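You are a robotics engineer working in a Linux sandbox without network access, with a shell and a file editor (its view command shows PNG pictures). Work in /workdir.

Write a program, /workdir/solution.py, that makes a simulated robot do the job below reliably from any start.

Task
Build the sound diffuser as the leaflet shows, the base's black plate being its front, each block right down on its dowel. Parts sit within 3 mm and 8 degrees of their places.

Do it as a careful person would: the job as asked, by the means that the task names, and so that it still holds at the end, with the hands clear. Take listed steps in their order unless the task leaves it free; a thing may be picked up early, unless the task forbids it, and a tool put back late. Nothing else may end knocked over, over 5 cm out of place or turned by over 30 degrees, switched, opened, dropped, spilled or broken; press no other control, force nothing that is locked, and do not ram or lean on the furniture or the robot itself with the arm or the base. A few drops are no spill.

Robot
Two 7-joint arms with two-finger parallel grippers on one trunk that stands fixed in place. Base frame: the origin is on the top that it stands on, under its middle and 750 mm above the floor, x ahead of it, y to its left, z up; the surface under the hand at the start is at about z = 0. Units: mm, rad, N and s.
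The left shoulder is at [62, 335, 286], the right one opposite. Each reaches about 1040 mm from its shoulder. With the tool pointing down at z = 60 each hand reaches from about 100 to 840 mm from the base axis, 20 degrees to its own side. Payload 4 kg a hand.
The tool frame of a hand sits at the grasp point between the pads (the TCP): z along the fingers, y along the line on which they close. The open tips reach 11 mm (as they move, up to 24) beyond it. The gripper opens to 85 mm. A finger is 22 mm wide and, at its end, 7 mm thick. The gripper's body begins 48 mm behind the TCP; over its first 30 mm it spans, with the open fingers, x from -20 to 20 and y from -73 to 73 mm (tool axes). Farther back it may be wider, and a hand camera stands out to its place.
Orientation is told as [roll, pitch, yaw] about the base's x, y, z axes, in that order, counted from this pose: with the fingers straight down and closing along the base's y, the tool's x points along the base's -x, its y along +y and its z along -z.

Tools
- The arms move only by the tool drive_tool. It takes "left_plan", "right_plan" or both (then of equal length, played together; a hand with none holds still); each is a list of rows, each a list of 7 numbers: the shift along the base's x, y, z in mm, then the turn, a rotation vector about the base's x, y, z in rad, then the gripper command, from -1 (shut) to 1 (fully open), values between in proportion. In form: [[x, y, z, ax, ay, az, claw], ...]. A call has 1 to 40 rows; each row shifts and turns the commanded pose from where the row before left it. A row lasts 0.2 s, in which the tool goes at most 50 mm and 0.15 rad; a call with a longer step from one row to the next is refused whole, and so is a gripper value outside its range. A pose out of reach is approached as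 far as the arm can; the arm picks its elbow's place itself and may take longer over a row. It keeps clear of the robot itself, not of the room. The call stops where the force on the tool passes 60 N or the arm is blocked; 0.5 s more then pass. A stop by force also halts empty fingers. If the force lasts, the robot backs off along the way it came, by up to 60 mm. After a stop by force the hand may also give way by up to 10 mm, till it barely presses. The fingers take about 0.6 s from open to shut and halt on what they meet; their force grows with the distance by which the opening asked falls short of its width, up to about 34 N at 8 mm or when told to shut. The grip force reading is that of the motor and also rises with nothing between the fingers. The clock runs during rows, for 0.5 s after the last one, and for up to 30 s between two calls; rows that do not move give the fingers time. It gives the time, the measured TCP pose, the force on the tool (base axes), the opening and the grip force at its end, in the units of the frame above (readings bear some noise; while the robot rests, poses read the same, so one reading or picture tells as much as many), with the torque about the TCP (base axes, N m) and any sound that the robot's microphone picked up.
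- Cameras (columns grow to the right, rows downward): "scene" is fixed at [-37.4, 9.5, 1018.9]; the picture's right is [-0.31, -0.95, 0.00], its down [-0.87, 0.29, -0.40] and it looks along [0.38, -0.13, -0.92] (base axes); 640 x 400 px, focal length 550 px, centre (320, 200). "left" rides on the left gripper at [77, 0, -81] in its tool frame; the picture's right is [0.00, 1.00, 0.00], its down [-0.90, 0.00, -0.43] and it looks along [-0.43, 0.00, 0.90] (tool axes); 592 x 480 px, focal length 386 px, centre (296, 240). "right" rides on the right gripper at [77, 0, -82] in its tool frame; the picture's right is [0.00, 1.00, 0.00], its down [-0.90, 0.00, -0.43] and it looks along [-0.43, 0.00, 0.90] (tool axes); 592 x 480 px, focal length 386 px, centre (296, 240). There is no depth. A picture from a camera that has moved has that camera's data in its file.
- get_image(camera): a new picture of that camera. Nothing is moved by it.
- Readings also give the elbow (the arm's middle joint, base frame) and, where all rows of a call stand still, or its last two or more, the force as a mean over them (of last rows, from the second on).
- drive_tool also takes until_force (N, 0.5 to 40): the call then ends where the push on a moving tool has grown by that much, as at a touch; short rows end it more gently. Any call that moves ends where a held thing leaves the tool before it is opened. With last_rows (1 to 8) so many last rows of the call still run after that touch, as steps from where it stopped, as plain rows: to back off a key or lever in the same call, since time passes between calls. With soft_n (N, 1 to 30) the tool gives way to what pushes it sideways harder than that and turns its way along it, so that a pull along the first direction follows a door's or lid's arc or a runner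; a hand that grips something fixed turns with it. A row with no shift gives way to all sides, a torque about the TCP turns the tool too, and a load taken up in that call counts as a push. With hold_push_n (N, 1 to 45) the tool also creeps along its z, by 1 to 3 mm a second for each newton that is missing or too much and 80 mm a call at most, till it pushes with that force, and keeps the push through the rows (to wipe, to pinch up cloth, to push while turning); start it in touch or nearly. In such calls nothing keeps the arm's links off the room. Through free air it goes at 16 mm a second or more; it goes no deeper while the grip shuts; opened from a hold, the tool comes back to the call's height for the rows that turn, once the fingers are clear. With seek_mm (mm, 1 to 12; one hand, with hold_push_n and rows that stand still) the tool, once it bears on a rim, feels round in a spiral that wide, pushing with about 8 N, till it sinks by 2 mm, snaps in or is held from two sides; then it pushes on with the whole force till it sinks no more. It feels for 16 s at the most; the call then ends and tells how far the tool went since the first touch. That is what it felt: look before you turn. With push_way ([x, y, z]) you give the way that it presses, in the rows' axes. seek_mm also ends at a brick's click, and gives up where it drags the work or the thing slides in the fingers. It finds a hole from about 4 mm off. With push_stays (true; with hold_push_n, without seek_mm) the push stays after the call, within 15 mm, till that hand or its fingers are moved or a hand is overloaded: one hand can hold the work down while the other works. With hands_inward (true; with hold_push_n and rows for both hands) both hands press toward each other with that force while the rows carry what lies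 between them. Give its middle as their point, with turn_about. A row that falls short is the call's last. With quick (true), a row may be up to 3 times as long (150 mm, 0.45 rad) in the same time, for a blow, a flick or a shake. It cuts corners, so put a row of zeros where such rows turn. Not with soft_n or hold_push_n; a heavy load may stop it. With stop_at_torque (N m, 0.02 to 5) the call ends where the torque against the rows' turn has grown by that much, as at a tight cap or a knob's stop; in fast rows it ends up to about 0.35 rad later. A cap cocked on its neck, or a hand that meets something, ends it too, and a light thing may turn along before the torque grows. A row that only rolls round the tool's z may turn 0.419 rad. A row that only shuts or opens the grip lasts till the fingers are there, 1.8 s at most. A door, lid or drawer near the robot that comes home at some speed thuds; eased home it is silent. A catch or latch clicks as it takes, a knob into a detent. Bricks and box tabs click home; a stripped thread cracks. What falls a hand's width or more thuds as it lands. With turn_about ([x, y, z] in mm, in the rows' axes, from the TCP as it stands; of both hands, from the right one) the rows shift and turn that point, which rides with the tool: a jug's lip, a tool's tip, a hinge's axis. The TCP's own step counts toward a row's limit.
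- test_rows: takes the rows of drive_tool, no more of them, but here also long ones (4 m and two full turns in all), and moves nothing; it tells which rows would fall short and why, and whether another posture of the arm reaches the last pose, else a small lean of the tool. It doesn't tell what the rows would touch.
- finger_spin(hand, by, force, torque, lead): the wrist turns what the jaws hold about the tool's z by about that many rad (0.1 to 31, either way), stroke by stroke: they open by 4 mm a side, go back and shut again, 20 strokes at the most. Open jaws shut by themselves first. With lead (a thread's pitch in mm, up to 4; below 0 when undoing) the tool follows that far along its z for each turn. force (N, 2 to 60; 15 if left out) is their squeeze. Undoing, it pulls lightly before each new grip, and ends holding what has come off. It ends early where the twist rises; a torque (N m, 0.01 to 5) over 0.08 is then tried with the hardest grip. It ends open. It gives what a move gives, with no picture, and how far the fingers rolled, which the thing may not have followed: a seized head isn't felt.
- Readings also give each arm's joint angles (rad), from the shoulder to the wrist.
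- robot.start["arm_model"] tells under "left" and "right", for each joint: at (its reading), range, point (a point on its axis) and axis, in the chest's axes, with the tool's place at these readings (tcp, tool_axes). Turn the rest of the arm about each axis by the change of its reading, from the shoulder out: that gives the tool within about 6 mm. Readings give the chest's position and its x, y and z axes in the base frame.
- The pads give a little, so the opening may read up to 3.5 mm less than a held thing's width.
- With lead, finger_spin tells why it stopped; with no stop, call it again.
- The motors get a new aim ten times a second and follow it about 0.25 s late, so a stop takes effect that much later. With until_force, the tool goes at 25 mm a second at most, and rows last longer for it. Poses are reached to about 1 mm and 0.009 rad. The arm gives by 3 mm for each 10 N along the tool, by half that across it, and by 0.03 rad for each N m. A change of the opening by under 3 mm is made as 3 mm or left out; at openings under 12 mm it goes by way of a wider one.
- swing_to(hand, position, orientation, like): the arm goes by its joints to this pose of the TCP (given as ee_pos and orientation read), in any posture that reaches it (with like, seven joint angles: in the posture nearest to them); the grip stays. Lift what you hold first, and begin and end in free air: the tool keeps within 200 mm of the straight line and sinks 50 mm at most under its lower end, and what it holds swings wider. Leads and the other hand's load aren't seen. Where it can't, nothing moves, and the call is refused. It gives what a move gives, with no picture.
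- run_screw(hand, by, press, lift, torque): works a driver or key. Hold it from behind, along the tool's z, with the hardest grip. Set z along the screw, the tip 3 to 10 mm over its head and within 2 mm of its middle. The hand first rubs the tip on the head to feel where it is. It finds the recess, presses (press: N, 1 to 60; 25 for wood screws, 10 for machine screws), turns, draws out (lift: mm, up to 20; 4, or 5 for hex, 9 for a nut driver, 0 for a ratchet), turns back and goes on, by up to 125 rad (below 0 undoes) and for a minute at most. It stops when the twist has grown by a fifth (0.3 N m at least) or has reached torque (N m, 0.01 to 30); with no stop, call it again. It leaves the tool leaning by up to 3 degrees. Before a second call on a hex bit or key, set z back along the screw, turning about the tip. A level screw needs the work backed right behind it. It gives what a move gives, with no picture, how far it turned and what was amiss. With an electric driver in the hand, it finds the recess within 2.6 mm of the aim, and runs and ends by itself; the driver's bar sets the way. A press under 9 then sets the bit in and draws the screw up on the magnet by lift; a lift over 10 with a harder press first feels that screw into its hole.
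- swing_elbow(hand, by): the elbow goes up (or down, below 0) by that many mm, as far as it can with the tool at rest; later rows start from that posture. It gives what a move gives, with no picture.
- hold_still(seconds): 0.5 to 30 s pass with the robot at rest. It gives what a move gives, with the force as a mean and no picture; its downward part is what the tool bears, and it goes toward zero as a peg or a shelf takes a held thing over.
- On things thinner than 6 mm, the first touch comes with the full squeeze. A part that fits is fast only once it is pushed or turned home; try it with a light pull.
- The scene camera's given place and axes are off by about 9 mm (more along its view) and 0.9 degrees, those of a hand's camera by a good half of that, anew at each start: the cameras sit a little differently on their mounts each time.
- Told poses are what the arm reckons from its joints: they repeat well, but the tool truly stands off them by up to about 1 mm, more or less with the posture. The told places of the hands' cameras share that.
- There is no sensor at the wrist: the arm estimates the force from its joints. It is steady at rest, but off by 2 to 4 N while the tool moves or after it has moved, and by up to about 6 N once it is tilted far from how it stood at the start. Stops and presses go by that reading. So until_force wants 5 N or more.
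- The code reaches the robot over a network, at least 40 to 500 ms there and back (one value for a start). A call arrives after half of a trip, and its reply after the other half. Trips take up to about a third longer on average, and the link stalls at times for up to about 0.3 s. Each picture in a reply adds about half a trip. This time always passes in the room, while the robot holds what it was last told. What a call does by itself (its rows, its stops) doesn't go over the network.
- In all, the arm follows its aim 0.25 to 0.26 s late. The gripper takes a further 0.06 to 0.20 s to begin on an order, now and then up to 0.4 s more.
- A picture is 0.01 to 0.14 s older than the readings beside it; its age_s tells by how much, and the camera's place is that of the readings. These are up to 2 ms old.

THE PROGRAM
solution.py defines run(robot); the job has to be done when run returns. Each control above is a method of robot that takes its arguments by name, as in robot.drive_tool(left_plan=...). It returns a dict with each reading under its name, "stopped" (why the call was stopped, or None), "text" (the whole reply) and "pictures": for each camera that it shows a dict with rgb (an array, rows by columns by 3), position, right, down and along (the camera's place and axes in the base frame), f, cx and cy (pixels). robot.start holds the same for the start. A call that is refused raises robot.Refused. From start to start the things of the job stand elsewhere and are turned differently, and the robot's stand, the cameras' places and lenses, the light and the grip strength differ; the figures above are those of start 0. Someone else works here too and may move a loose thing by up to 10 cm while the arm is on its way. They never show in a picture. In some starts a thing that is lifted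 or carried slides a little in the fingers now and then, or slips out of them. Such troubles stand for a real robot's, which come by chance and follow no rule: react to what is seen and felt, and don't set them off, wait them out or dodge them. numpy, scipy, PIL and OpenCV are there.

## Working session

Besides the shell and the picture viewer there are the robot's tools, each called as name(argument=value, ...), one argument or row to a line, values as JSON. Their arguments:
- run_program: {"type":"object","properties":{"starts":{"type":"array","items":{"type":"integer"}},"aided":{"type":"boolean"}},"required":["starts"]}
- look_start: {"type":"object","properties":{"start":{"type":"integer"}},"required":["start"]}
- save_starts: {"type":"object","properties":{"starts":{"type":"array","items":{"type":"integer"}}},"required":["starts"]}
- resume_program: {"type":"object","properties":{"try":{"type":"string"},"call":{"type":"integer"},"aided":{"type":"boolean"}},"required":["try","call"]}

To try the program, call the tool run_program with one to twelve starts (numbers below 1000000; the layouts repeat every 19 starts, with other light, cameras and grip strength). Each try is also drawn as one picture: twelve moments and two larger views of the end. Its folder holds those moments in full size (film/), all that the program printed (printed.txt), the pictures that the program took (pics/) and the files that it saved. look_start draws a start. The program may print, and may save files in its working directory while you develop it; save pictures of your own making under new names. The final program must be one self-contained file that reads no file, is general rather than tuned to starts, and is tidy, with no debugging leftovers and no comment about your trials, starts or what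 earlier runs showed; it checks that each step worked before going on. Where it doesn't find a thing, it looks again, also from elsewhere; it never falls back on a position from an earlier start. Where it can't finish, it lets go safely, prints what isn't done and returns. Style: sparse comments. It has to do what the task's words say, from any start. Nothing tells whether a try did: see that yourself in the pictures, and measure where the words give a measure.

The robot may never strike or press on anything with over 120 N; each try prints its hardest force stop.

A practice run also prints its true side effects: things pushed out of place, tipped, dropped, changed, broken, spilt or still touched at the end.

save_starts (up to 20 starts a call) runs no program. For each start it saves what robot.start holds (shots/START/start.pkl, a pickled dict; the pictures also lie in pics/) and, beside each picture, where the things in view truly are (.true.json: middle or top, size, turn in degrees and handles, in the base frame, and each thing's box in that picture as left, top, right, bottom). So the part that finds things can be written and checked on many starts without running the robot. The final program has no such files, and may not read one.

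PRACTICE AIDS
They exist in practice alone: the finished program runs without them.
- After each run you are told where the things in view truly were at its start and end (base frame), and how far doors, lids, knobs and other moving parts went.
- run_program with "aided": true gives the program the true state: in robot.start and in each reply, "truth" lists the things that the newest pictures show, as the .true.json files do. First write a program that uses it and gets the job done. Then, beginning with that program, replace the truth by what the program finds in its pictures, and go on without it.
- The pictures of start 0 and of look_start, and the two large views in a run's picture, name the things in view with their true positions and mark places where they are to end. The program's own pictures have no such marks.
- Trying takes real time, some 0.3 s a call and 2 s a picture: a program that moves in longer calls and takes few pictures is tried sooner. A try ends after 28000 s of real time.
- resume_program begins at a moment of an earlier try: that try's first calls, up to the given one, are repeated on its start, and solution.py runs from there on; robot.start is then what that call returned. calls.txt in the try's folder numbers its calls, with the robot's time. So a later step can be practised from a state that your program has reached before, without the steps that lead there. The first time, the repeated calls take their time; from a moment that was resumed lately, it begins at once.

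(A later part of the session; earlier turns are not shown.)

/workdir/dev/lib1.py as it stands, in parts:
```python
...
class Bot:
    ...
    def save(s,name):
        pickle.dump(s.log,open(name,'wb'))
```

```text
truly, at the start (base frame, mm): diffuser base middle [204.0, -119.0, 21.0], turned -89.0 degrees; yellow block middle [189.0, 245.0, 32.0], turned -88.0 degrees; blue block middle [331.0, 245.0, 56.0], turned -90.0 degrees; white block middle [174.0, -295.0, 20.0], turned -86.0 degrees; red block middle [260.0, 245.0, 44.0], turned -87.0 degrees; white block middle [189.0, 173.0, 20.0], turned -89.0 degrees; red block middle [244.0, -287.0, 44.0], turned -85.0 degrees; blue block middle [315.0, -279.0, 56.0], turned -87.0 degrees; yellow block middle [182.0, -366.0, 32.0], turned -82.0 degrees; blue block middle [331.0, 173.0, 56.0], turned -90.0 degrees; yellow block middle [252.0, -359.0, 32.0], turned -86.0 degrees; red block middle [260.0, 173.0, 44.0], turned -87.0 degrees; white block middle [323.0, -351.0, 20.0], turned -83.0 degrees; leaflet middle [527.0, -109.0, 133.0], turned -98.0 degrees; white lead middle [285.0, -481.0, 4.0]; purple lead middle [284.0, -541.0, 4.0]
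truly, at the end (base frame, mm): diffuser base middle [204.0, -119.0, 21.0], turned -89.0 degrees; yellow block middle [189.0, 245.0, 32.0], turned -88.0 degrees; blue block middle [331.0, 245.0, 56.0], turned -90.0 degrees; white block middle [174.0, -295.0, 20.0], turned -86.0 degrees; red block middle [260.0, 245.0, 44.0], turned -87.0 degrees; white block middle [189.0, 173.0, 20.0], turned -89.0 degrees; red block middle [244.0, -287.0, 44.0], turned -85.0 degrees; blue block middle [315.0, -279.0, 56.0], turned -87.0 degrees; yellow block middle [182.0, -366.0, 32.0], turned -82.0 degrees; blue block middle [331.0, 173.0, 56.0], turned -90.0 degrees; yellow block middle [252.0, -359.0, 32.0], turned -86.0 degrees; red block middle [260.0, 173.0, 44.0], turned -87.0 degrees; white block middle [323.0, -351.0, 20.0], turned -83.0 degrees; grey block tray middle [248.0, -323.0, 6.0], turned -84.0 degrees; leaflet middle [527.0, -109.0, 133.0], turned -98.0 degrees; yellow lead middle [284.0, 449.0, 4.0]
e t 7.2 F [-0.8, -1.5, -1.1] w 85.2 0.0 q [0.953, 0.728, 0.035, 0.778, -0.021, 1.635, 2.213] el [227.0, 105.2, 600.1]
left go [ 290 -110  300] 90.0 -> [291.1, -109.3, 298.8] [-0.005, 0.347, 1.571] None t 11.0 F [1.6, -1.1, -0.1] w 85.2 0.1 q [1.155, 0.258, 0.244, 1.651, -0.319, 0.976, 0.787] el [108.9, 232.8, 692.3]
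left go [290  60 300] 90.0 -> [290.2, 59.4, 299.9] [0.005, 0.347, 1.572] None t 13.6 F [1.0, 0.0, -0.3] w 85.2 0.1 q [0.934, -0.03, 0.312, 1.976, -0.325, 1.012, 1.096] el [57.9, 341.8, 706.0]
left go [290 240 300] 90.0 -> [289.6, 239.6, 300.7] [0.0, 0.358, 1.572] None t 15.6 F [0.5, -0.7, -0.6] w 85.2 0.1 q [0.798, -0.237, 0.703, 2.103, -0.218, 1.19, 1.543] el [-2.0, 402.9, 696.1]
left go [ 204. -119.  170.] 90.0 -> [205.1, -117.2, 169.8] [0.0, -0.003, 1.568] None t 19.2 F [0.1, -1.2, -1.1] w 85.2 0.1 q [1.33, 0.515, 0.112, 1.637, -0.065, 0.995, 0.377] el [114.9, 129.0, 652.0]
left go [ 204. -119.  170.] 180.0 -> [204.1, -119.5, 169.9] [-0.002, 0.0, 3.142] None t 22.4 F [1.4, -0.3, -0.4] w 85.2 0.1 q [1.609, 0.553, 0.538, 1.642, -0.316, 1.035, -0.972] el [58.0, 106.0, 641.9]
left go [ 204. -119.  170.] 0.0 -> [203.2, -119.9, 168.9] [-0.003, -0.005, 0.0] None t 28.6 F [1.2, -1.5, -0.8] w 85.2 0.1 q [1.077, 0.539, -0.281, 1.628, 0.175, 0.993, 1.726] el [166.9, 144.0, 648.2]
left go [290 100 300] 90.0 -> [289.6, 100.9, 301.1] [0.007, 0.002, 1.576] None t 31.9 F [0.7, -0.8, -1.8] w 85.2 0.1 q [0.817, 0.061, 0.047, 1.819, -0.01, 1.267, 0.799] el [82.0, 315.1, 705.9]
left go [380 480 320] 160.0 -> [380.1, 480.0, 318.9] [-0.002, 0.001, 2.79] None t 34.4 F [0.0, -0.7, -0.8] w 85.2 0.1 q [0.234, 0.124, 0.773, 1.721, -0.089, 1.33, 0.908] el [116.2, 324.0, 703.0]
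right go [ 290 -370  300] 270.0 -> [288.8, -369.6, 300.6] [0.0, 0.349, -1.569] None t 37.4 F [1.7, 0.6, 0.0] w 85.2 0.0 q [-0.342, -0.058, 0.218, 2.0, -0.286, 1.396, 2.21] el [36.9, -328.0, 705.9]
right go [ 290 -200  300] 270.0 -> [290.2, -200.1, 300.6] [0.0, 0.347, -1.567] None t 39.4 F [0.5, 0.1, 0.1] w 85.2 0.1 q [-0.084, -0.148, -0.155, 2.075, -0.394, 1.215, 1.642] el [-3.0, -330.1, 702.0]
right go [ 204. -119.  170.] 270.0 -> [203.8, -118.9, 169.4] [0.001, 0.002, -1.576] None t 41.9 F [1.4, 0.2, 0.9] w 85.2 0.0 q [0.312, 0.138, -0.717, 2.269, 0.131, 0.771, 0.445] el [113.1, -319.9, 702.9]
right go [ 204. -119.  170.] 180.0 -> [204.7, -119.1, 170.5] [0.0, -0.003, -3.138] None t 45.2 F [1.2, -0.6, 0.9] w 85.2 0.0 q [0.506, 0.113, -0.492, 2.267, 0.072, 0.777, -1.045] el [102.0, -314.2, 704.1]

start 6: the program ran to its end; ended at 47 s after 25 calls; force stops 0; side effects: none; picture: runs/006_start6/film.png
truly, at the start (base frame, mm): diffuser base middle [282.0, -113.0, 21.0], turned -98.0 degrees; yellow block middle [239.0, 245.0, 32.0], turned -88.0 degrees; blue block middle [381.0, 245.0, 56.0], turned -90.0 degrees; white block middle [246.0, -291.0, 20.0], turned -90.0 degrees; red block middle [310.0, 245.0, 44.0], turned -87.0 degrees; white block middle [239.0, 173.0, 20.0], turned -89.0 degrees; red block middle [317.0, -289.0, 44.0], turned -89.0 degrees; blue block middle [388.0, -286.0, 56.0], turned -91.0 degrees; yellow block middle [249.0, -363.0, 32.0], turned -86.0 degrees; blue block middle [381.0, 173.0, 56.0], turned -90.0 degrees; yellow block middle [320.0, -361.0, 32.0], turned -90.0 degrees; red block middle [310.0, 173.0, 44.0], turned -87.0 degrees; white block middle [391.0, -358.0, 20.0], turned -87.0 degrees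; leaflet middle [597.0, -92.0, 133.0], turned -95.0 degrees; purple lead middle [334.0, -541.0, 4.0]; orange lead middle [334.0, -601.0, 4.0]
truly, at the end (base frame, mm): diffuser base middle [282.0, -113.0, 21.0], turned -98.0 degrees; yellow block middle [239.0, 245.0, 32.0], turned -88.0 degrees; blue block middle [381.0, 245.0, 56.0], turned -90.0 degrees; white block middle [246.0, -291.0, 20.0], turned -90.0 degrees; red block middle [310.0, 245.0, 44.0], turned -87.0 degrees; white block middle [239.0, 173.0, 20.0], turned -89.0 degrees; red block middle [317.0, -289.0, 44.0], turned -89.0 degrees; blue block middle [388.0, -286.0, 56.0], turned -91.0 degrees; yellow block middle [249.0, -363.0, 32.0], turned -86.0 degrees; blue block middle [381.0, 173.0, 56.0], turned -90.0 degrees; yellow block middle [320.0, -361.0, 32.0], turned -90.0 degrees; red block middle [310.0, 173.0, 44.0], turned -87.0 degrees; white block middle [391.0, -358.0, 20.0], turned -87.0 degrees; grey block tray middle [318.0, -325.0, 6.0], turned -88.0 degrees; leaflet middle [597.0, -92.0, 133.0], turned -95.0 degrees; yellow lead middle [334.0, 449.0, 4.0]
02] None t 7.3 F [0.7, -0.9, 1.7] w 85.1 0.1 q [0.876, 0.738, -0.176, 0.771, 0.122, 1.639, 2.143] el [244.9, 117.0, 598.0]
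left go [ 290 -110  300] 90.0 -> [290.2, -109.3, 299.9] [-0.002, 0.356, 1.568] None t 11.2 F [0.2, -1.7, -1.4] w 85.1 0.1 q [0.979, 0.255, 0.026, 1.649, -0.257, 0.956, 0.737] el [123.9, 244.8, 693.0]
left go [290  60 300] 90.0 -> [289.8, 59.6, 300.2] [-0.002, 0.349, 1.572] None t 13.4 F [0.0, -0.7, -0.2] w 85.1 0.0 q [0.731, -0.028, 0.11, 1.976, -0.33, 1.009, 1.1] el [55.0, 341.1, 706.1]
left go [290 240 300] 90.0 -> [290.7, 239.9, 300.0] [0.0, 0.347, 1.573] None t 16.3 F [0.3, -0.2, 0.9] w 85.1 0.1 q [0.545, -0.194, 0.508, 2.096, -0.271, 1.211, 1.62] el [-3.0, 376.1, 699.2]
left go [ 282. -113.  170.] 90.0 -> [281.1, -111.8, 171.5] [0.002, 0.003, 1.571] None t 20.0 F [0.0, -0.9, -1.3] w 85.1 0.1 q [1.131, 0.559, 0.047, 1.55, -0.033, 1.031, 0.496] el [160.0, 129.9, 642.1]
left go [ 282. -113.  170.] 180.0 -> [282.4, -114.2, 169.7] [0.003, -0.004, 3.138] None t 24.2 F [0.4, 0.0, -0.2] w 85.1 0.0 q [1.379, 0.59, 0.443, 1.553, -0.283, 1.061, -0.86] el [111.2, 99.0, 633.9]
left go [ 282. -113.  170.] 0.0 -> [282.3, -112.0, 169.5] [-0.004, 0.002, 0.0] None t 29.8 F [0.1, 0.0, -0.2] w 85.1 0.1 q [0.887, 0.593, -0.34, 1.541, 0.216, 1.042, 1.859] el [212.0, 151.8, 636.0]
left go [290 100 300] 90.0 -> [289.8, 100.7, 300.4] [0.002, 0.0, 1.572] None t 33.2 F [2.2, 0.3, -1.7] w 85.1 0.0 q [0.735, 0.063, -0.047, 1.819, 0.002, 1.262, 0.787] el [83.0, 317.1, 706.0]
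left go [380 480 320] 160.0 -> [378.9, 480.8, 319.9] [0.0, -0.002, 2.796] None t 35.8 F [1.6, -0.8, -0.6] w 85.1 0.0 q [0.058, 0.113, 0.567, 1.712, -0.061, 1.335, 0.867] el [111.9, 333.3, 703.1]
right go [ 290 -370  300] 270.0 -> [289.4, -369.4, 300.1] [0.002, 0.346, -1.564] None t 38.8 F [2.2, -2.9, -0.1] w 85.1 0.1 q [-0.424, -0.056, 0.134, 2.0, -0.29, 1.393, 2.213] el [37.1, -326.0, 706.1]
right go [ 290 -200  300] 270.0 -> [290.6, -199.8, 300.8] [0.0, 0.346, -1.576] None t 41.0 F [1.7, -2.0, -0.9] w 85.1 0.1 q [-0.166, -0.148, -0.227, 2.072, -0.403, 1.22, 1.649] el [-3.9, -324.8, 702.2]
right go [ 282. -113.  170.] 270.0 -> [281.5, -113.1, 168.9] [-0.004, 0.0, -1.573] None t 43.4 F [0.1, -2.3, 0.0] w 85.1 0.0 q [0.422, 0.232, -0.41, 2.128, 0.124, 0.806, 0.661] el [148.2, -297.0, 695.9]
right go [ 282. -113.  170.] 180.0 -> [282.5, -113.5, 170.4] [0.0, 0.002, 3.141] None t 46.8 F [1.6, 0.1, -0.6] w 85.1 0.1 q [0.656, 0.204, -0.131, 2.135, 0.038, 0.803, -0.812] el [131.0, -283.0, 698.1]

start 7: the program ran to its end; ended at 48 s after 25 calls; force stops 0; side effects: none; picture: runs/006_start7/film.png
truly, at the start (base frame, mm): diffuser base middle [256.0, -110.0, 21.0], turned -97.0 degrees; yellow block middle [239.0, 245.0, 32.0], turned -88.0 degrees; white block middle [211.0, -278.0, 20.0], turned -99.0 degrees; red block middle [310.0, 245.0, 44.0], turned -87.0 degrees; white block middle [239.0, 173.0, 20.0], turned -89.0 degrees; red block middle [281.0, -287.0, 44.0], turned -98.0 degrees; blue block middle [352.0, -297.0, 56.0], turned -100.0 degrees; yellow block middle [202.0, -350.0, 32.0], turned -95.0 degrees; blue block middle [381.0, 173.0, 56.0], turned -90.0 degrees; yellow block middle [272.0, -359.0, 32.0], turned -99.0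 degrees; red block middle [310.0, 173.0, 44.0], turned -87.0 degrees; white block middle [342.0, -368.0, 20.0], turned -96.0 degrees; leaflet middle [585.0, -115.0, 133.0], turned -85.0 degrees; purple lead middle [334.0, -541.0, 4.0]; orange lead middle [334.0, -601.0, 4.0]; white lead middle [335.0, -481.0, 4.0]
truly, at the end (base frame, mm): diffuser base middle [256.0, -110.0, 21.0], turned -97.0 degrees; yellow block middle [239.0, 245.0, 32.0], turned -88.0 degrees; white block middle [211.0, -278.0, 20.0], turned -99.0 degrees; red block middle [310.0, 245.0, 44.0], turned -87.0 degrees; white block middle [239.0, 173.0, 20.0], turned -89.0 degrees; red block middle [281.0, -287.0, 44.0], turned -98.0 degrees; blue block middle [352.0, -297.0, 56.0], turned -100.0 degrees; yellow block middle [202.0, -350.0, 32.0], turned -95.0 degrees; blue block middle [381.0, 173.0, 56.0], turned -90.0 degrees; yellow block middle [272.0, -359.0, 32.0], turned -99.0 degrees; red block middle [310.0, 173.0, 44.0], turned -87.0 degrees; white block middle [342.0, -368.0, 20.0], turned -96.0 degrees; grey block tray middle [277.0, -323.0, 6.0], turned -97.0 degrees; yellow lead middle [334.0, 449.0, 4.0]; blue lead middle [334.0, 389.0, 4.0]; leaflet middle [585.0, -115.0, 133.0], turned -85.0 degrees
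ne t 7.2 F [0.3, 0.7, 1.3] w 85.3 0.0 q [0.955, 0.726, 0.04, 0.784, -0.023, 1.632, 2.215] el [226.2, 104.9, 599.7]
left go [ 290 -110  300] 90.0 -> [289.9, -110.7, 300.1] [-0.005, 0.353, 1.569] None t 11.2 F [0.3, 0.4, 1.1] w 85.3 0.1 q [1.182, 0.257, 0.276, 1.653, -0.335, 0.977, 0.799] el [106.3, 232.1, 692.2]
left go [290  60 300] 90.0 -> [289.2, 60.2, 299.9] [0.0, 0.349, 1.569] None t 13.3 F [0.0, -0.9, 1.0] w 85.3 0.1 q [0.967, -0.037, 0.34, 1.983, -0.321, 1.009, 1.094] el [56.8, 344.0, 706.0]
left go [290 240 300] 90.0 -> [289.5, 239.8, 299.5] [0.002, 0.349, 1.576] None t 15.4 F [0.0, 0.7, 2.1] w 85.3 0.0 q [0.817, -0.241, 0.709, 2.103, -0.206, 1.187, 1.52] el [-1.2, 404.9, 694.9]
left go [ 256. -110.  170.] 90.0 -> [257.2, -109.1, 171.0] [0.005, 0.003, 1.567] None t 19.1 F [0.3, -1.5, 2.4] w 85.3 0.0 q [1.288, 0.538, 0.223, 1.6, -0.14, 1.018, 0.553] el [126.0, 123.0, 646.0]
left go [ 256. -110.  170.] 180.0 -> [256.5, -110.8, 169.2] [-0.005, -0.007, -3.14] None t 22.5 F [0.3, -1.3, 0.9] w 85.3 0.1 q [1.546, 0.599, 0.637, 1.6, -0.394, 1.08, -0.805] el [72.0, 89.9, 630.9]
left go [ 256. -110.  170.] 0.0 -> [256.3, -110.8, 169.0] [0.002, 0.002, -0.002] None t 28.8 F [0.9, -0.2, 2.3] w 85.3 0.0 q [1.03, 0.553, -0.183, 1.587, 0.112, 1.014, 1.895] el [178.1, 144.2, 644.0]
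left go [290 100 300] 90.0 -> [289.5, 100.7, 300.0] [0.0, 0.007, 1.569] None t 32.2 F [1.0, -0.6, 0.6] w 85.3 0.1 q [0.918, 0.052, 0.15, 1.831, -0.012, 1.255, 0.808] el [77.9, 314.9, 705.9]
left go [380 480 320] 160.0 -> [380.2, 479.3, 320.4] [0.002, -0.003, 2.794] None t 35.0 F [-0.5, -1.5, 1.3] w 85.3 0.1 q [0.307, 0.134, 0.862, 1.714, -0.103, 1.344, 0.922] el [120.9, 319.0, 701.9]
right go [ 290 -370  300] 270.0 -> [290.1, -369.3, 300.0] [-0.005, 0.352, -1.569] None t 38.0 F [0.0, -2.4, 0.7] w 85.3 0.0 q [-0.408, -0.047, 0.152, 1.995, -0.291, 1.398, 2.213] el [39.9, -326.9, 705.9]
right go [ 290 -200  300] 270.0 -> [290.6, -201.1, 299.8] [0.0, 0.351, -1.573] None t 40.7 F [-1.0, -0.4, -0.4] w 85.3 0.0 q [-0.152, -0.148, -0.206, 2.077, -0.407, 1.218, 1.662] el [-3.0, -325.9, 701.9]
right go [ 256. -110.  170.] 270.0 -> [255.5, -109.7, 169.0] [0.003, -0.002, -1.569] None t 43.3 F [0.3, 0.2, 0.7] w 85.3 0.1 q [0.414, 0.208, -0.499, 2.171, 0.147, 0.794, 0.565] el [139.0, -302.0, 698.1]
right go [ 256. -110.  170.] 180.0 -> [255.1, -109.1, 170.5] [-0.002, -0.004, -3.141] None t 47.4 F [0.1, 0.0, -0.2] w 85.3 0.0 q [0.634, 0.18, -0.236, 2.173, 0.052, 0.794, -0.901] el [123.0, -291.1, 700.2]

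start 8: the program ran to its end; ended at 44 s after 25 calls; force stops 0; side effects: none; picture: runs/006_start8/film.png
truly, at the start (base frame, mm): diffuser base middle [266.0, -114.0, 21.0], turned -102.0 degrees; yellow block middle [209.0, 242.0, 32.0], turned -88.0 degrees; blue block middle [351.0, 241.0, 56.0], turned -90.0 degrees; white block middle [239.0, -285.0, 20.0], turned -92.0 degrees; red block middle [280.0, 242.0, 44.0], turned -87.0 degrees; white block middle [208.0, 170.0, 20.0], turned -89.0 degrees; red block middle [310.0, -285.0, 44.0], turned -91.0 degrees; blue block middle [381.0, -285.0, 56.0], turned -93.0 degrees; yellow block middle [239.0, -357.0, 32.0], turned -88.0 degrees; blue block middle [350.0, 169.0, 56.0], turned -90.0 degrees; yellow block middle [310.0, -357.0, 32.0], turned -92.0 degrees; red block middle [279.0, 170.0, 44.0], turned -87.0 degrees; white block middle [381.0, -357.0, 20.0], turned -89.0 degrees; leaflet middle [593.0, -64.0, 133.0], turned -85.0 degrees; white lead middle [335.0, -481.0, 4.0]; purple lead middle [334.0, -541.0, 4.0]
truly, at the end (base frame, mm): diffuser base middle [266.0, -114.0, 21.0], turned -102.0 degrees; yellow block middle [209.0, 242.0, 32.0], turned -88.0 degrees; blue block middle [351.0, 241.0, 56.0], turned -90.0 degrees; white block middle [239.0, -285.0, 20.0], turned -92.0 degrees; red block middle [280.0, 242.0, 44.0], turned -87.0 degrees; white block middle [208.0, 170.0, 20.0], turned -89.0 degrees; red block middle [310.0, -285.0, 44.0], turned -91.0 degrees; blue block middle [381.0, -285.0, 56.0], turned -93.0 degrees; blue block middle [350.0, 169.0, 56.0], turned -90.0 degrees; red block middle [279.0, 170.0, 44.0], turned -87.0 degrees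; white block middle [381.0, -357.0, 20.0], turned -89.0 degrees; grey block tray middle [310.0, -321.0, 6.0], turned -90.0 degrees; yellow lead middle [334.0, 449.0, 4.0]; blue lead middle [334.0, 389.0, 4.0]; leaflet middle [593.0, -64.0, 133.0], turned -85.0 degrees; yellow plug middle [242.0, 469.0, 7.0], turned -90.0 degrees
] w 85.2 0.1 q [0.834, 0.745, -0.293, 0.771, 0.202, 1.642, 2.103] el [255.2, 122.8, 596.0]
left go [ 290 -110  300] 90.0 -> [290.9, -110.7, 298.9] [-0.002, 0.352, 1.567] None t 10.9 F [-0.1, 0.2, -1.0] w 85.2 0.0 q [0.862, 0.267, -0.131, 1.639, -0.194, 0.949, 0.679] el [136.1, 250.2, 692.0]
left go [290  60 300] 90.0 -> [289.5, 60.3, 300.0] [-0.001, 0.355, 1.571] None t 12.8 F [0.3, 0.0, -1.5] w 85.2 0.1 q [0.572, -0.026, -0.038, 1.976, -0.342, 1.009, 1.119] el [53.1, 341.0, 706.2]
left go [290 240 300] 90.0 -> [290.2, 240.1, 300.5] [0.002, 0.346, 1.571] None t 14.6 F [0.1, -0.3, -2.0] w 85.2 0.0 q [0.393, -0.176, 0.384, 2.091, -0.298, 1.225, 1.66] el [-4.0, 363.0, 701.0]
left go [ 266. -114.  170.] 90.0 -> [267.4, -114.0, 171.2] [-0.003, -0.001, 1.573] None t 18.0 F [-0.9, 0.6, -1.1] w 85.2 0.0 q [1.077, 0.559, -0.089, 1.559, 0.061, 1.026, 0.386] el [170.0, 136.8, 642.9]
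left go [ 266. -114.  170.] 180.0 -> [265.2, -113.9, 168.7] [0.003, 0.003, 3.138] None t 21.8 F [-2.4, -1.9, -1.0] w 85.2 0.1 q [1.342, 0.56, 0.319, 1.585, -0.194, 1.023, -0.963] el [116.9, 112.2, 640.9]
left go [ 266. -114.  170.] 0.0 -> [265.9, -114.4, 171.0] [-0.004, -0.003, 0.002] None t 27.1 F [-0.5, 1.3, 0.0] w 85.2 0.0 q [0.826, 0.609, -0.499, 1.555, 0.323, 1.056, 1.733] el [225.9, 159.0, 633.0]
left go [290 100 300] 90.0 -> [289.6, 100.9, 299.8] [0.0, 0.005, 1.576] None t 30.2 F [-0.9, -1.7, -0.8] w 85.2 0.0 q [0.585, 0.065, -0.204, 1.82, 0.009, 1.255, 0.775] el [84.9, 320.0, 706.1]
left go [380 480 320] 160.0 -> [379.9, 478.5, 319.4] [0.005, -0.007, 2.786] None t 33.4 F [-1.5, 0.7, 1.1] w 85.2 0.0 q [-0.07, 0.117, 0.417, 1.703, -0.047, 1.342, 0.852] el [111.0, 340.1, 702.9]
right go [ 290 -370  300] 270.0 -> [290.4, -370.5, 299.6] [0.005, 0.346, -1.569] None t 36.3 F [0.3, -0.1, -1.5] w 85.2 0.1 q [-0.33, -0.058, 0.227, 2.004, -0.286, 1.386, 2.206] el [35.9, -327.9, 706.0]
right go [ 290 -200  300] 270.0 -> [289.5, -199.5, 299.6] [-0.005, 0.346, -1.564] None t 38.0 F [-0.2, -1.0, -2.3] w 85.2 0.1 q [-0.07, -0.143, -0.148, 2.073, -0.391, 1.216, 1.641] el [-1.0, -331.0, 701.9]
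right go [ 266. -114.  170.] 270.0 -> [265.9, -115.0, 171.4] [0.003, 0.007, -1.573] None t 40.9 F [-1.4, -1.2, -1.5] w 85.2 0.0 q [0.48, 0.19, -0.368, 2.166, 0.093, 0.792, 0.661] el [131.0, -299.9, 698.9]
right go [ 266. -114.  170.] 180.0 -> [266.3, -113.5, 170.3] [0.002, -0.003, -3.142] None t 43.9 F [0.4, 0.1, -0.6] w 85.2 0.2 q [0.696, 0.185, -0.122, 2.162, 0.028, 0.799, -0.838] el [121.9, -285.2, 700.0]

start 9: the program ran to its end; ended at 41 s after 25 calls; force stops 0; side effects: none; picture: runs/006_start9/film.png
truly, at the start (base frame, mm): diffuser base middle [269.0, -112.0, 21.0], turned -92.0 degrees; yellow block middle [232.0, 244.0, 32.0], turned -90.0 degrees; blue block middle [374.0, 240.0, 56.0], turned -92.0 degrees; white block middle [223.0, -286.0, 20.0], turned -92.0 degrees; red block middle [303.0, 242.0, 44.0], turned -89.0 degrees; white block middle [230.0, 172.0, 20.0], turned -91.0 degrees; red block middle [294.0, -286.0, 44.0], turned -91.0 degrees; blue block middle [365.0, -285.0, 56.0], turned -93.0 degrees; yellow block middle [224.0, -358.0, 32.0], turned -88.0 degrees; blue block middle [372.0, 168.0, 56.0], turned -92.0 degrees; yellow block middle [295.0, -358.0, 32.0], turned -92.0 degrees; red block middle [301.0, 170.0, 44.0], turned -89.0 degrees; white block middle [366.0, -357.0, 20.0], turned -89.0 degrees; leaflet middle [591.0, -80.0, 133.0], turned -88.0 degrees; purple lead middle [334.0, -541.0, 4.0]; orange lead middle [334.0, -601.0, 4.0]
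truly, at the end (base frame, mm): diffuser base middle [269.0, -112.0, 21.0], turned -92.0 degrees; yellow block middle [232.0, 244.0, 32.0], turned -90.0 degrees; blue block middle [374.0, 240.0, 56.0], turned -92.0 degrees; white block middle [223.0, -286.0, 20.0], turned -92.0 degrees; red block middle [303.0, 242.0, 44.0], turned -89.0 degrees; white block middle [230.0, 172.0, 20.0], turned -91.0 degrees; red block middle [294.0, -286.0, 44.0], turned -91.0 degrees; blue block middle [365.0, -285.0, 56.0], turned -93.0 degrees; yellow block middle [224.0, -358.0, 32.0], turned -88.0 degrees; blue block middle [372.0, 168.0, 56.0], turned -92.0 degrees; yellow block middle [295.0, -358.0, 32.0], turned -92.0 degrees; red block middle [301.0, 170.0, 44.0], turned -89.0 degrees; white block middle [366.0, -357.0, 20.0], turned -89.0 degrees; grey block tray middle [295.0, -322.0, 6.0], turned -90.0 degrees; yellow lead middle [334.0, 449.0, 4.0]; leaflet middle [591.0, -80.0, 133.0], turned -88.0 degrees
 F [-0.6, -0.4, 1.2] w 85.1 0.1 q [0.915, 0.731, -0.072, 0.777, 0.052, 1.635, 2.176] el [234.9, 110.8, 598.9]
left go [ 290 -110  300] 90.0 -> [290.7, -109.1, 299.8] [-0.002, 0.356, 1.573] None t 10.4 F [-1.2, 0.9, 1.7] w 85.1 0.0 q [1.058, 0.253, 0.124, 1.653, -0.288, 0.962, 0.759] el [117.0, 240.0, 693.0]
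left go [290  60 300] 90.0 -> [289.7, 60.0, 300.3] [-0.002, 0.351, 1.573] None t 12.0 F [-0.9, -0.9, 0.4] w 85.1 0.1 q [0.824, -0.031, 0.202, 1.979, -0.328, 1.009, 1.098] el [55.9, 343.2, 706.1]
left go [290 240 300] 90.0 -> [291.3, 238.9, 299.8] [0.0, 0.347, 1.569] None t 14.4 F [-1.3, 1.8, 1.7] w 85.1 0.0 q [0.674, -0.208, 0.604, 2.096, -0.244, 1.201, 1.58] el [-0.9, 387.1, 697.9]
left go [ 269. -112.  170.] 90.0 -> [268.7, -111.6, 170.2] [0.0, -0.003, 1.567] None t 17.0 F [-0.5, 1.2, -0.8] w 85.1 0.1 q [1.213, 0.553, 0.133, 1.571, -0.08, 1.028, 0.517] el [142.9, 123.9, 643.0]
left go [ 269. -112.  170.] 180.0 -> [268.2, -111.1, 171.0] [0.002, -0.005, -3.14] None t 20.6 F [-0.1, -0.4, -1.2] w 85.1 0.0 q [1.473, 0.586, 0.552, 1.587, -0.342, 1.068, -0.831] el [89.0, 96.1, 634.0]
left go [ 269. -112.  170.] 0.0 -> [267.8, -110.9, 170.0] [0.002, 0.0, -0.002] None t 25.6 F [-0.6, -0.9, -0.4] w 85.1 0.0 q [0.956, 0.571, -0.271, 1.564, 0.169, 1.03, 1.869] el [195.0, 149.1, 640.9]
left go [290 100 300] 90.0 -> [290.6, 100.1, 300.9] [-0.001, 0.012, 1.574] None t 28.5 F [-1.8, -0.8, 0.1] w 85.1 0.0 q [0.829, 0.054, 0.059, 1.826, -0.01, 1.253, 0.801] el [78.8, 317.1, 706.2]
left go [380 480 320] 160.0 -> [379.3, 479.0, 318.7] [0.004, -0.009, 2.787] None t 31.6 F [-1.1, -0.1, 0.4] w 85.1 0.0 q [0.213, 0.127, 0.747, 1.714, -0.086, 1.34, 0.904] el [118.1, 325.0, 703.0]
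right go [ 290 -370  300] 270.0 -> [289.3, -369.7, 299.8] [0.002, 0.354, -1.565] None t 34.4 F [0.7, -0.7, 0.3] w 85.1 0.0 q [-0.478, -0.049, 0.091, 1.998, -0.297, 1.396, 2.227] el [39.9, -326.0, 705.9]
right go [ 290 -200  300] 270.0 -> [290.3, -199.7, 299.4] [-0.005, 0.344, -1.576] None t 35.8 F [0.6, -0.2, 0.6] w 85.1 0.1 q [-0.215, -0.145, -0.271, 2.072, -0.408, 1.222, 1.656] el [-1.9, -322.0, 702.0]
right go [ 269. -112.  170.] 270.0 -> [269.5, -112.9, 170.3] [0.0, 0.0, -1.569] None t 37.8 F [0.5, -0.7, 1.6] w 85.1 0.1 q [0.37, 0.222, -0.504, 2.147, 0.148, 0.805, 0.606] el [145.2, -302.9, 697.1]
right go [ 269. -112.  170.] 180.0 -> [269.3, -111.7, 170.5] [0.002, -0.002, 3.135] None t 40.6 F [0.4, 0.8, 0.8] w 85.1 0.0 q [0.613, 0.197, -0.222, 2.15, 0.061, 0.803, -0.88] el [128.9, -287.7, 698.9]

start 10: the program ran to its end; ended at 43 s after 25 calls; force stops 0; side effects: none; picture: runs/006_start10/film.png
truly, at the start (base frame, mm): diffuser base middle [258.0, -108.0, 21.0], turned -112.0 degrees; yellow block middle [173.0, 242.0, 32.0], turned -88.0 degrees; blue block middle [315.0, 242.0, 56.0], turned -90.0 degrees; white block middle [189.0, -285.0, 20.0], turned -92.0 degrees; red block middle [244.0, 242.0, 44.0], turned -87.0 degrees; white block middle [174.0, 170.0, 20.0], turned -89.0 degrees; red block middle [260.0, -285.0, 44.0], turned -91.0 degrees; blue block middle [331.0, -285.0, 56.0], turned -93.0 degrees; yellow block middle [189.0, -357.0, 32.0], turned -88.0 degrees; blue block middle [316.0, 170.0, 56.0], turned -90.0 degrees; yellow block middle [260.0, -357.0, 32.0], turned -92.0 degrees; red block middle [245.0, 170.0, 44.0], turned -87.0 degrees; white block middle [331.0, -357.0, 20.0], turned -89.0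 degrees; leaflet middle [525.0, -64.0, 133.0], turned -80.0 degrees; white lead middle [285.0, -481.0, 4.0]; purple lead middle [284.0, -541.0, 4.0]
truly, at the end (base frame, mm): diffuser base middle [258.0, -108.0, 21.0], turned -112.0 degrees; yellow block middle [173.0, 242.0, 32.0], turned -88.0 degrees; blue block middle [315.0, 242.0, 56.0], turned -90.0 degrees; white block middle [189.0, -285.0, 20.0], turned -92.0 degrees; red block middle [244.0, 242.0, 44.0], turned -87.0 degrees; white block middle [174.0, 170.0, 20.0], turned -89.0 degrees; red block middle [260.0, -285.0, 44.0], turned -91.0 degrees; blue block middle [331.0, -285.0, 56.0], turned -93.0 degrees; yellow block middle [189.0, -357.0, 32.0], turned -88.0 degrees; blue block middle [316.0, 170.0, 56.0], turned -90.0 degrees; yellow block middle [260.0, -357.0, 32.0], turned -92.0 degrees; red block middle [245.0, 170.0, 44.0], turned -87.0 degrees; white block middle [331.0, -357.0, 20.0], turned -89.0 degrees; grey block tray middle [260.0, -321.0, 6.0], turned -90.0 degrees; leaflet middle [525.0, -64.0, 133.0], turned -80.0 degrees; blue lead middle [284.0, 389.0, 4.0]
None t 6.9 F [2.0, 1.0, 0.2] w 85.1 0.1 q [0.972, 0.73, 0.091, 0.777, -0.059, 1.641, 2.231] el [223.1, 101.0, 599.0]
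left go [ 290 -110  300] 90.0 -> [290.8, -110.8, 299.8] [-0.002, 0.351, 1.566] None t 10.6 F [2.7, -0.1, 1.8] w 85.1 0.1 q [1.197, 0.262, 0.304, 1.648, -0.349, 0.986, 0.817] el [105.9, 229.0, 692.1]
left go [290  60 300] 90.0 -> [290.0, 60.3, 300.3] [-0.002, 0.351, 1.572] None t 12.4 F [1.5, 0.3, 1.6] w 85.1 0.1 q [0.993, -0.038, 0.368, 1.983, -0.319, 1.005, 1.091] el [56.9, 345.0, 705.9]
left go [290 240 300] 90.0 -> [289.6, 239.5, 299.9] [-0.002, 0.353, 1.571] None t 14.1 F [1.2, -1.0, 1.0] w 85.1 0.1 q [0.88, -0.257, 0.752, 2.105, -0.188, 1.18, 1.499] el [-0.1, 414.2, 694.1]
left go [ 258. -108.  170.] 90.0 -> [258.9, -107.8, 170.9] [0.0, -0.007, 1.573] None t 17.5 F [1.2, -0.5, 0.8] w 85.1 0.1 q [1.33, 0.545, 0.288, 1.597, -0.168, 1.031, 0.576] el [118.0, 118.0, 645.0]
left go [ 258. -108.  170.] 180.0 -> [258.5, -107.3, 169.1] [0.004, -0.004, -3.14] None t 20.5 F [1.3, 0.2, 0.6] w 85.1 0.0 q [1.576, 0.6, 0.691, 1.621, -0.428, 1.073, -0.766] el [65.1, 89.0, 631.1]
left go [ 258. -108.  170.] 0.0 -> [257.6, -108.1, 168.9] [0.0, -0.002, -0.002] None t 26.6 F [2.1, 0.1, 0.8] w 85.1 0.1 q [1.063, 0.545, -0.126, 1.597, 0.08, 1.005, 1.929] el [170.0, 143.1, 646.2]
left go [290 100 300] 90.0 -> [289.5, 99.9, 300.6] [-0.004, 0.007, 1.57] None t 29.6 F [0.9, -0.5, 0.1] w 85.1 0.0 q [0.974, 0.051, 0.204, 1.831, -0.014, 1.253, 0.806] el [76.9, 314.1, 706.1]
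left go [380 480 320] 160.0 -> [380.1, 480.3, 319.9] [0.002, -0.002, 2.791] None t 32.2 F [1.3, 0.1, 0.1] w 85.1 0.0 q [0.358, 0.143, 0.93, 1.716, -0.117, 1.346, 0.946] el [124.1, 315.2, 701.8]
right go [ 290 -370  300] 270.0 -> [290.0, -369.4, 299.8] [-0.005, 0.349, -1.571] None t 35.1 F [0.5, 0.8, 0.6] w 85.1 0.1 q [-0.452, -0.049, 0.108, 1.997, -0.29, 1.396, 2.211] el [40.0, -325.9, 706.2]
right go [ 290 -200  300] 270.0 -> [290.0, -200.0, 300.5] [0.003, 0.349, -1.569] None t 36.9 F [-0.9, -1.2, 0.1] w 85.1 0.1 q [-0.194, -0.152, -0.246, 2.075, -0.41, 1.22, 1.665] el [-5.1, -323.2, 702.0]
right go [ 258. -108.  170.] 270.0 -> [257.6, -108.1, 169.7] [0.002, -0.004, -1.576] None t 39.2 F [-0.5, 0.3, 0.9] w 85.1 0.0 q [0.386, 0.216, -0.532, 2.159, 0.157, 0.803, 0.548] el [143.1, -303.2, 697.1]
right go [ 258. -108.  170.] 180.0 -> [258.4, -108.5, 169.4] [-0.003, 0.002, -3.14] None t 42.3 F [0.8, 0.3, 1.0] w 85.1 0.1 q [0.614, 0.187, -0.253, 2.171, 0.065, 0.787, -0.908] el [125.9, -290.0, 700.0]

start 11: the program ran to its end; ended at 41 s after 25 calls; force stops 0; side effects: none; picture: runs/006_start11/film.png
truly, at the start (base frame, mm): diffuser base middle [252.0, -108.0, 21.0], turned -103.0 degrees; yellow block middle [239.0, 245.0, 32.0], turned -88.0 degrees; blue block middle [381.0, 245.0, 56.0], turned -90.0 degrees; white block middle [241.0, -285.0, 20.0], turned -90.0 degrees; red block middle [310.0, 245.0, 44.0], turned -87.0 degrees; white block middle [239.0, 173.0, 20.0], turned -89.0 degrees; red block middle [312.0, -283.0, 44.0], turned -89.0 degrees; blue block middle [383.0, -281.0, 56.0], turned -91.0 degrees; yellow block middle [243.0, -357.0, 32.0], turned -86.0 degrees; blue block middle [381.0, 173.0, 56.0], turned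 -90.0 degrees; yellow block middle [314.0, -355.0, 32.0], turned -90.0 degrees; red block middle [310.0, 173.0, 44.0], turned -87.0 degrees; white block middle [385.0, -352.0, 20.0], turned -87.0 degrees; leaflet middle [582.0, -44.0, 133.0], turned -95.0 degrees; white lead middle [335.0, -481.0, 4.0]; purple lead middle [334.0, -541.0, 4.0]
truly, at the end (base frame, mm): diffuser base middle [252.0, -108.0, 21.0], turned -103.0 degrees; yellow block middle [239.0, 245.0, 32.0], turned -88.0 degrees; blue block middle [381.0, 245.0, 56.0], turned -90.0 degrees; white block middle [241.0, -285.0, 20.0], turned -90.0 degrees; red block middle [310.0, 245.0, 44.0], turned -87.0 degrees; red block middle [312.0, -283.0, 44.0], turned -89.0 degrees; blue block middle [383.0, -281.0, 56.0], turned -91.0 degrees; yellow block middle [243.0, -357.0, 32.0], turned -86.0 degrees; blue block middle [381.0, 173.0, 56.0], turned -90.0 degrees; yellow block middle [314.0, -355.0, 32.0], turned -90.0 degrees; red block middle [310.0, 173.0, 44.0], turned -87.0 degrees; white block middle [385.0, -352.0, 20.0], turned -87.0 degrees; grey block tray middle [313.0, -319.0, 6.0], turned -88.0 degrees; yellow lead middle [334.0, 449.0, 4.0]; blue lead middle [334.0, 389.0, 4.0]; yellow plug middle [242.0, 469.0, 7.0], turned -90.0 degrees
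 None t 7.0 F [-0.9, 0.3, 0.2] w 85.3 0.0 q [0.838, 0.747, -0.286, 0.771, 0.197, 1.642, 2.103] el [254.8, 123.0, 596.0]
left go [ 290 -110  300] 90.0 -> [290.5, -109.2, 300.6] [-0.002, 0.351, 1.568] None t 10.4 F [-0.5, 1.4, -0.5] w 85.3 0.1 q [0.866, 0.264, -0.126, 1.637, -0.195, 0.956, 0.681] el [135.0, 251.0, 691.9]
left go [290  60 300] 90.0 -> [289.0, 59.7, 299.1] [-0.002, 0.353, 1.566] None t 12.1 F [0.0, -0.1, -1.0] w 85.3 0.0 q [0.579, -0.024, -0.035, 1.976, -0.34, 1.007, 1.119] el [53.9, 340.1, 706.0]
left go [290 240 300] 90.0 -> [290.1, 240.4, 300.5] [0.0, 0.347, 1.574] None t 13.9 F [-0.4, -0.4, -0.2] w 85.3 0.0 q [0.403, -0.18, 0.396, 2.093, -0.297, 1.223, 1.658] el [-4.1, 364.0, 700.0]
left go [ 252. -108.  170.] 90.0 -> [253.2, -107.5, 170.4] [0.0, 0.0, 1.572] None t 17.2 F [-1.0, -0.4, -1.9] w 85.3 0.0 q [1.08, 0.536, -0.108, 1.602, 0.065, 1.007, 0.361] el [166.0, 142.9, 647.9]
left go [ 252. -108.  170.] 180.0 -> [251.5, -108.4, 169.5] [0.002, 0.0, -3.142] None t 20.8 F [-2.0, 0.6, 0.5] w 85.3 0.0 q [1.347, 0.538, 0.293, 1.618, -0.176, 1.012, -1.002] el [113.1, 120.2, 645.9]
left go [ 252. -108.  170.] 0.0 -> [251.5, -107.9, 169.8] [0.002, -0.003, -0.003] None t 25.9 F [-0.5, -0.5, 0.5] w 85.3 0.1 q [0.826, 0.595, -0.527, 1.595, 0.337, 1.042, 1.696] el [222.9, 162.9, 636.1]
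left go [290 100 300] 90.0 -> [289.9, 100.6, 299.9] [0.0, 0.005, 1.578] None t 28.9 F [0.2, -1.3, -0.3] w 85.3 0.0 q [0.56, 0.066, -0.232, 1.817, 0.012, 1.255, 0.768] el [85.0, 321.2, 706.0]
left go [380 480 320] 160.0 -> [380.6, 478.9, 319.6] [-0.005, 0.0, 2.786] None t 32.1 F [-1.6, 0.2, -1.0] w 85.3 0.0 q [-0.087, 0.108, 0.393, 1.71, -0.038, 1.328, 0.843] el [107.1, 340.0, 704.1]
right go [ 290 -370  300] 270.0 -> [289.3, -369.8, 300.6] [-0.002, 0.351, -1.568] None t 34.8 F [3.0, -1.2, 1.1] w 85.3 0.1 q [-0.127, -0.065, 0.419, 2.004, -0.276, 1.393, 2.194] el [35.0, -332.9, 705.8]
right go [ 290 -200  300] 270.0 -> [290.2, -199.5, 300.1] [0.0, 0.348, -1.569] None t 36.5 F [0.3, -0.1, -0.2] w 85.3 0.1 q [0.122, -0.148, 0.017, 2.08, -0.37, 1.197, 1.6] el [-1.0, -342.7, 702.1]
right go [ 252. -108.  170.] 270.0 -> [251.6, -108.4, 169.5] [0.0, 0.0, -1.576] None t 38.1 F [0.1, 0.0, 0.5] w 85.3 0.1 q [0.648, 0.178, -0.237, 2.18, 0.059, 0.789, 0.642] el [121.8, -289.9, 700.0]
right go [ 252. -108.  170.] 180.0 -> [252.4, -108.4, 169.5] [0.005, 0.0, 3.14] None t 41.0 F [1.2, -0.2, 0.7] w 85.3 0.0 q [0.836, 0.171, -0.021, 2.182, 0.009, 0.792, -0.866] el [112.0, -280.8, 700.0]
```

```bash
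cd /workdir; cat > dev/mont.py <<'EOF'
import sys,pickle,numpy as np
from PIL import Image, ImageDraw
def mont(ims,cols,name='dev/v.png',scale=1,labels=None):
    ims=[Image.fromarray(i) if isinstance(i,np.ndarray) else i for i in ims]
    w,h=int(ims[0].width*scale),int(ims[0].height*scale)
    im=Image.new('RGB',(w*cols,h*((len(ims)+cols-1)//cols)))
    for i,p in enumerate(ims):
        p=p.resize((w,h),Image.BICUBIC)
        if labels: ImageDraw.Draw(p).text((3,3),str(labels[i]),fill=(255,0,255))
        im.paste(p,((i%cols)*w,(i//cols)*h))
    im.save(name)
EOF
python3 -c "
import sys; sys.path.insert(0,'dev')
from mont import *
ims=[]
for s in (3,4,7,9,10,11):
    L=pickle.load(open(f'runs/006_start{s}/log.pkl','rb'))
    ims+=[L[i][2]['pictures'][L[i][0]]['rgb'] for i in (0,1,3,7,8)]
mont(ims,5,scale=0.6)
"
```

```text
(no output)
```

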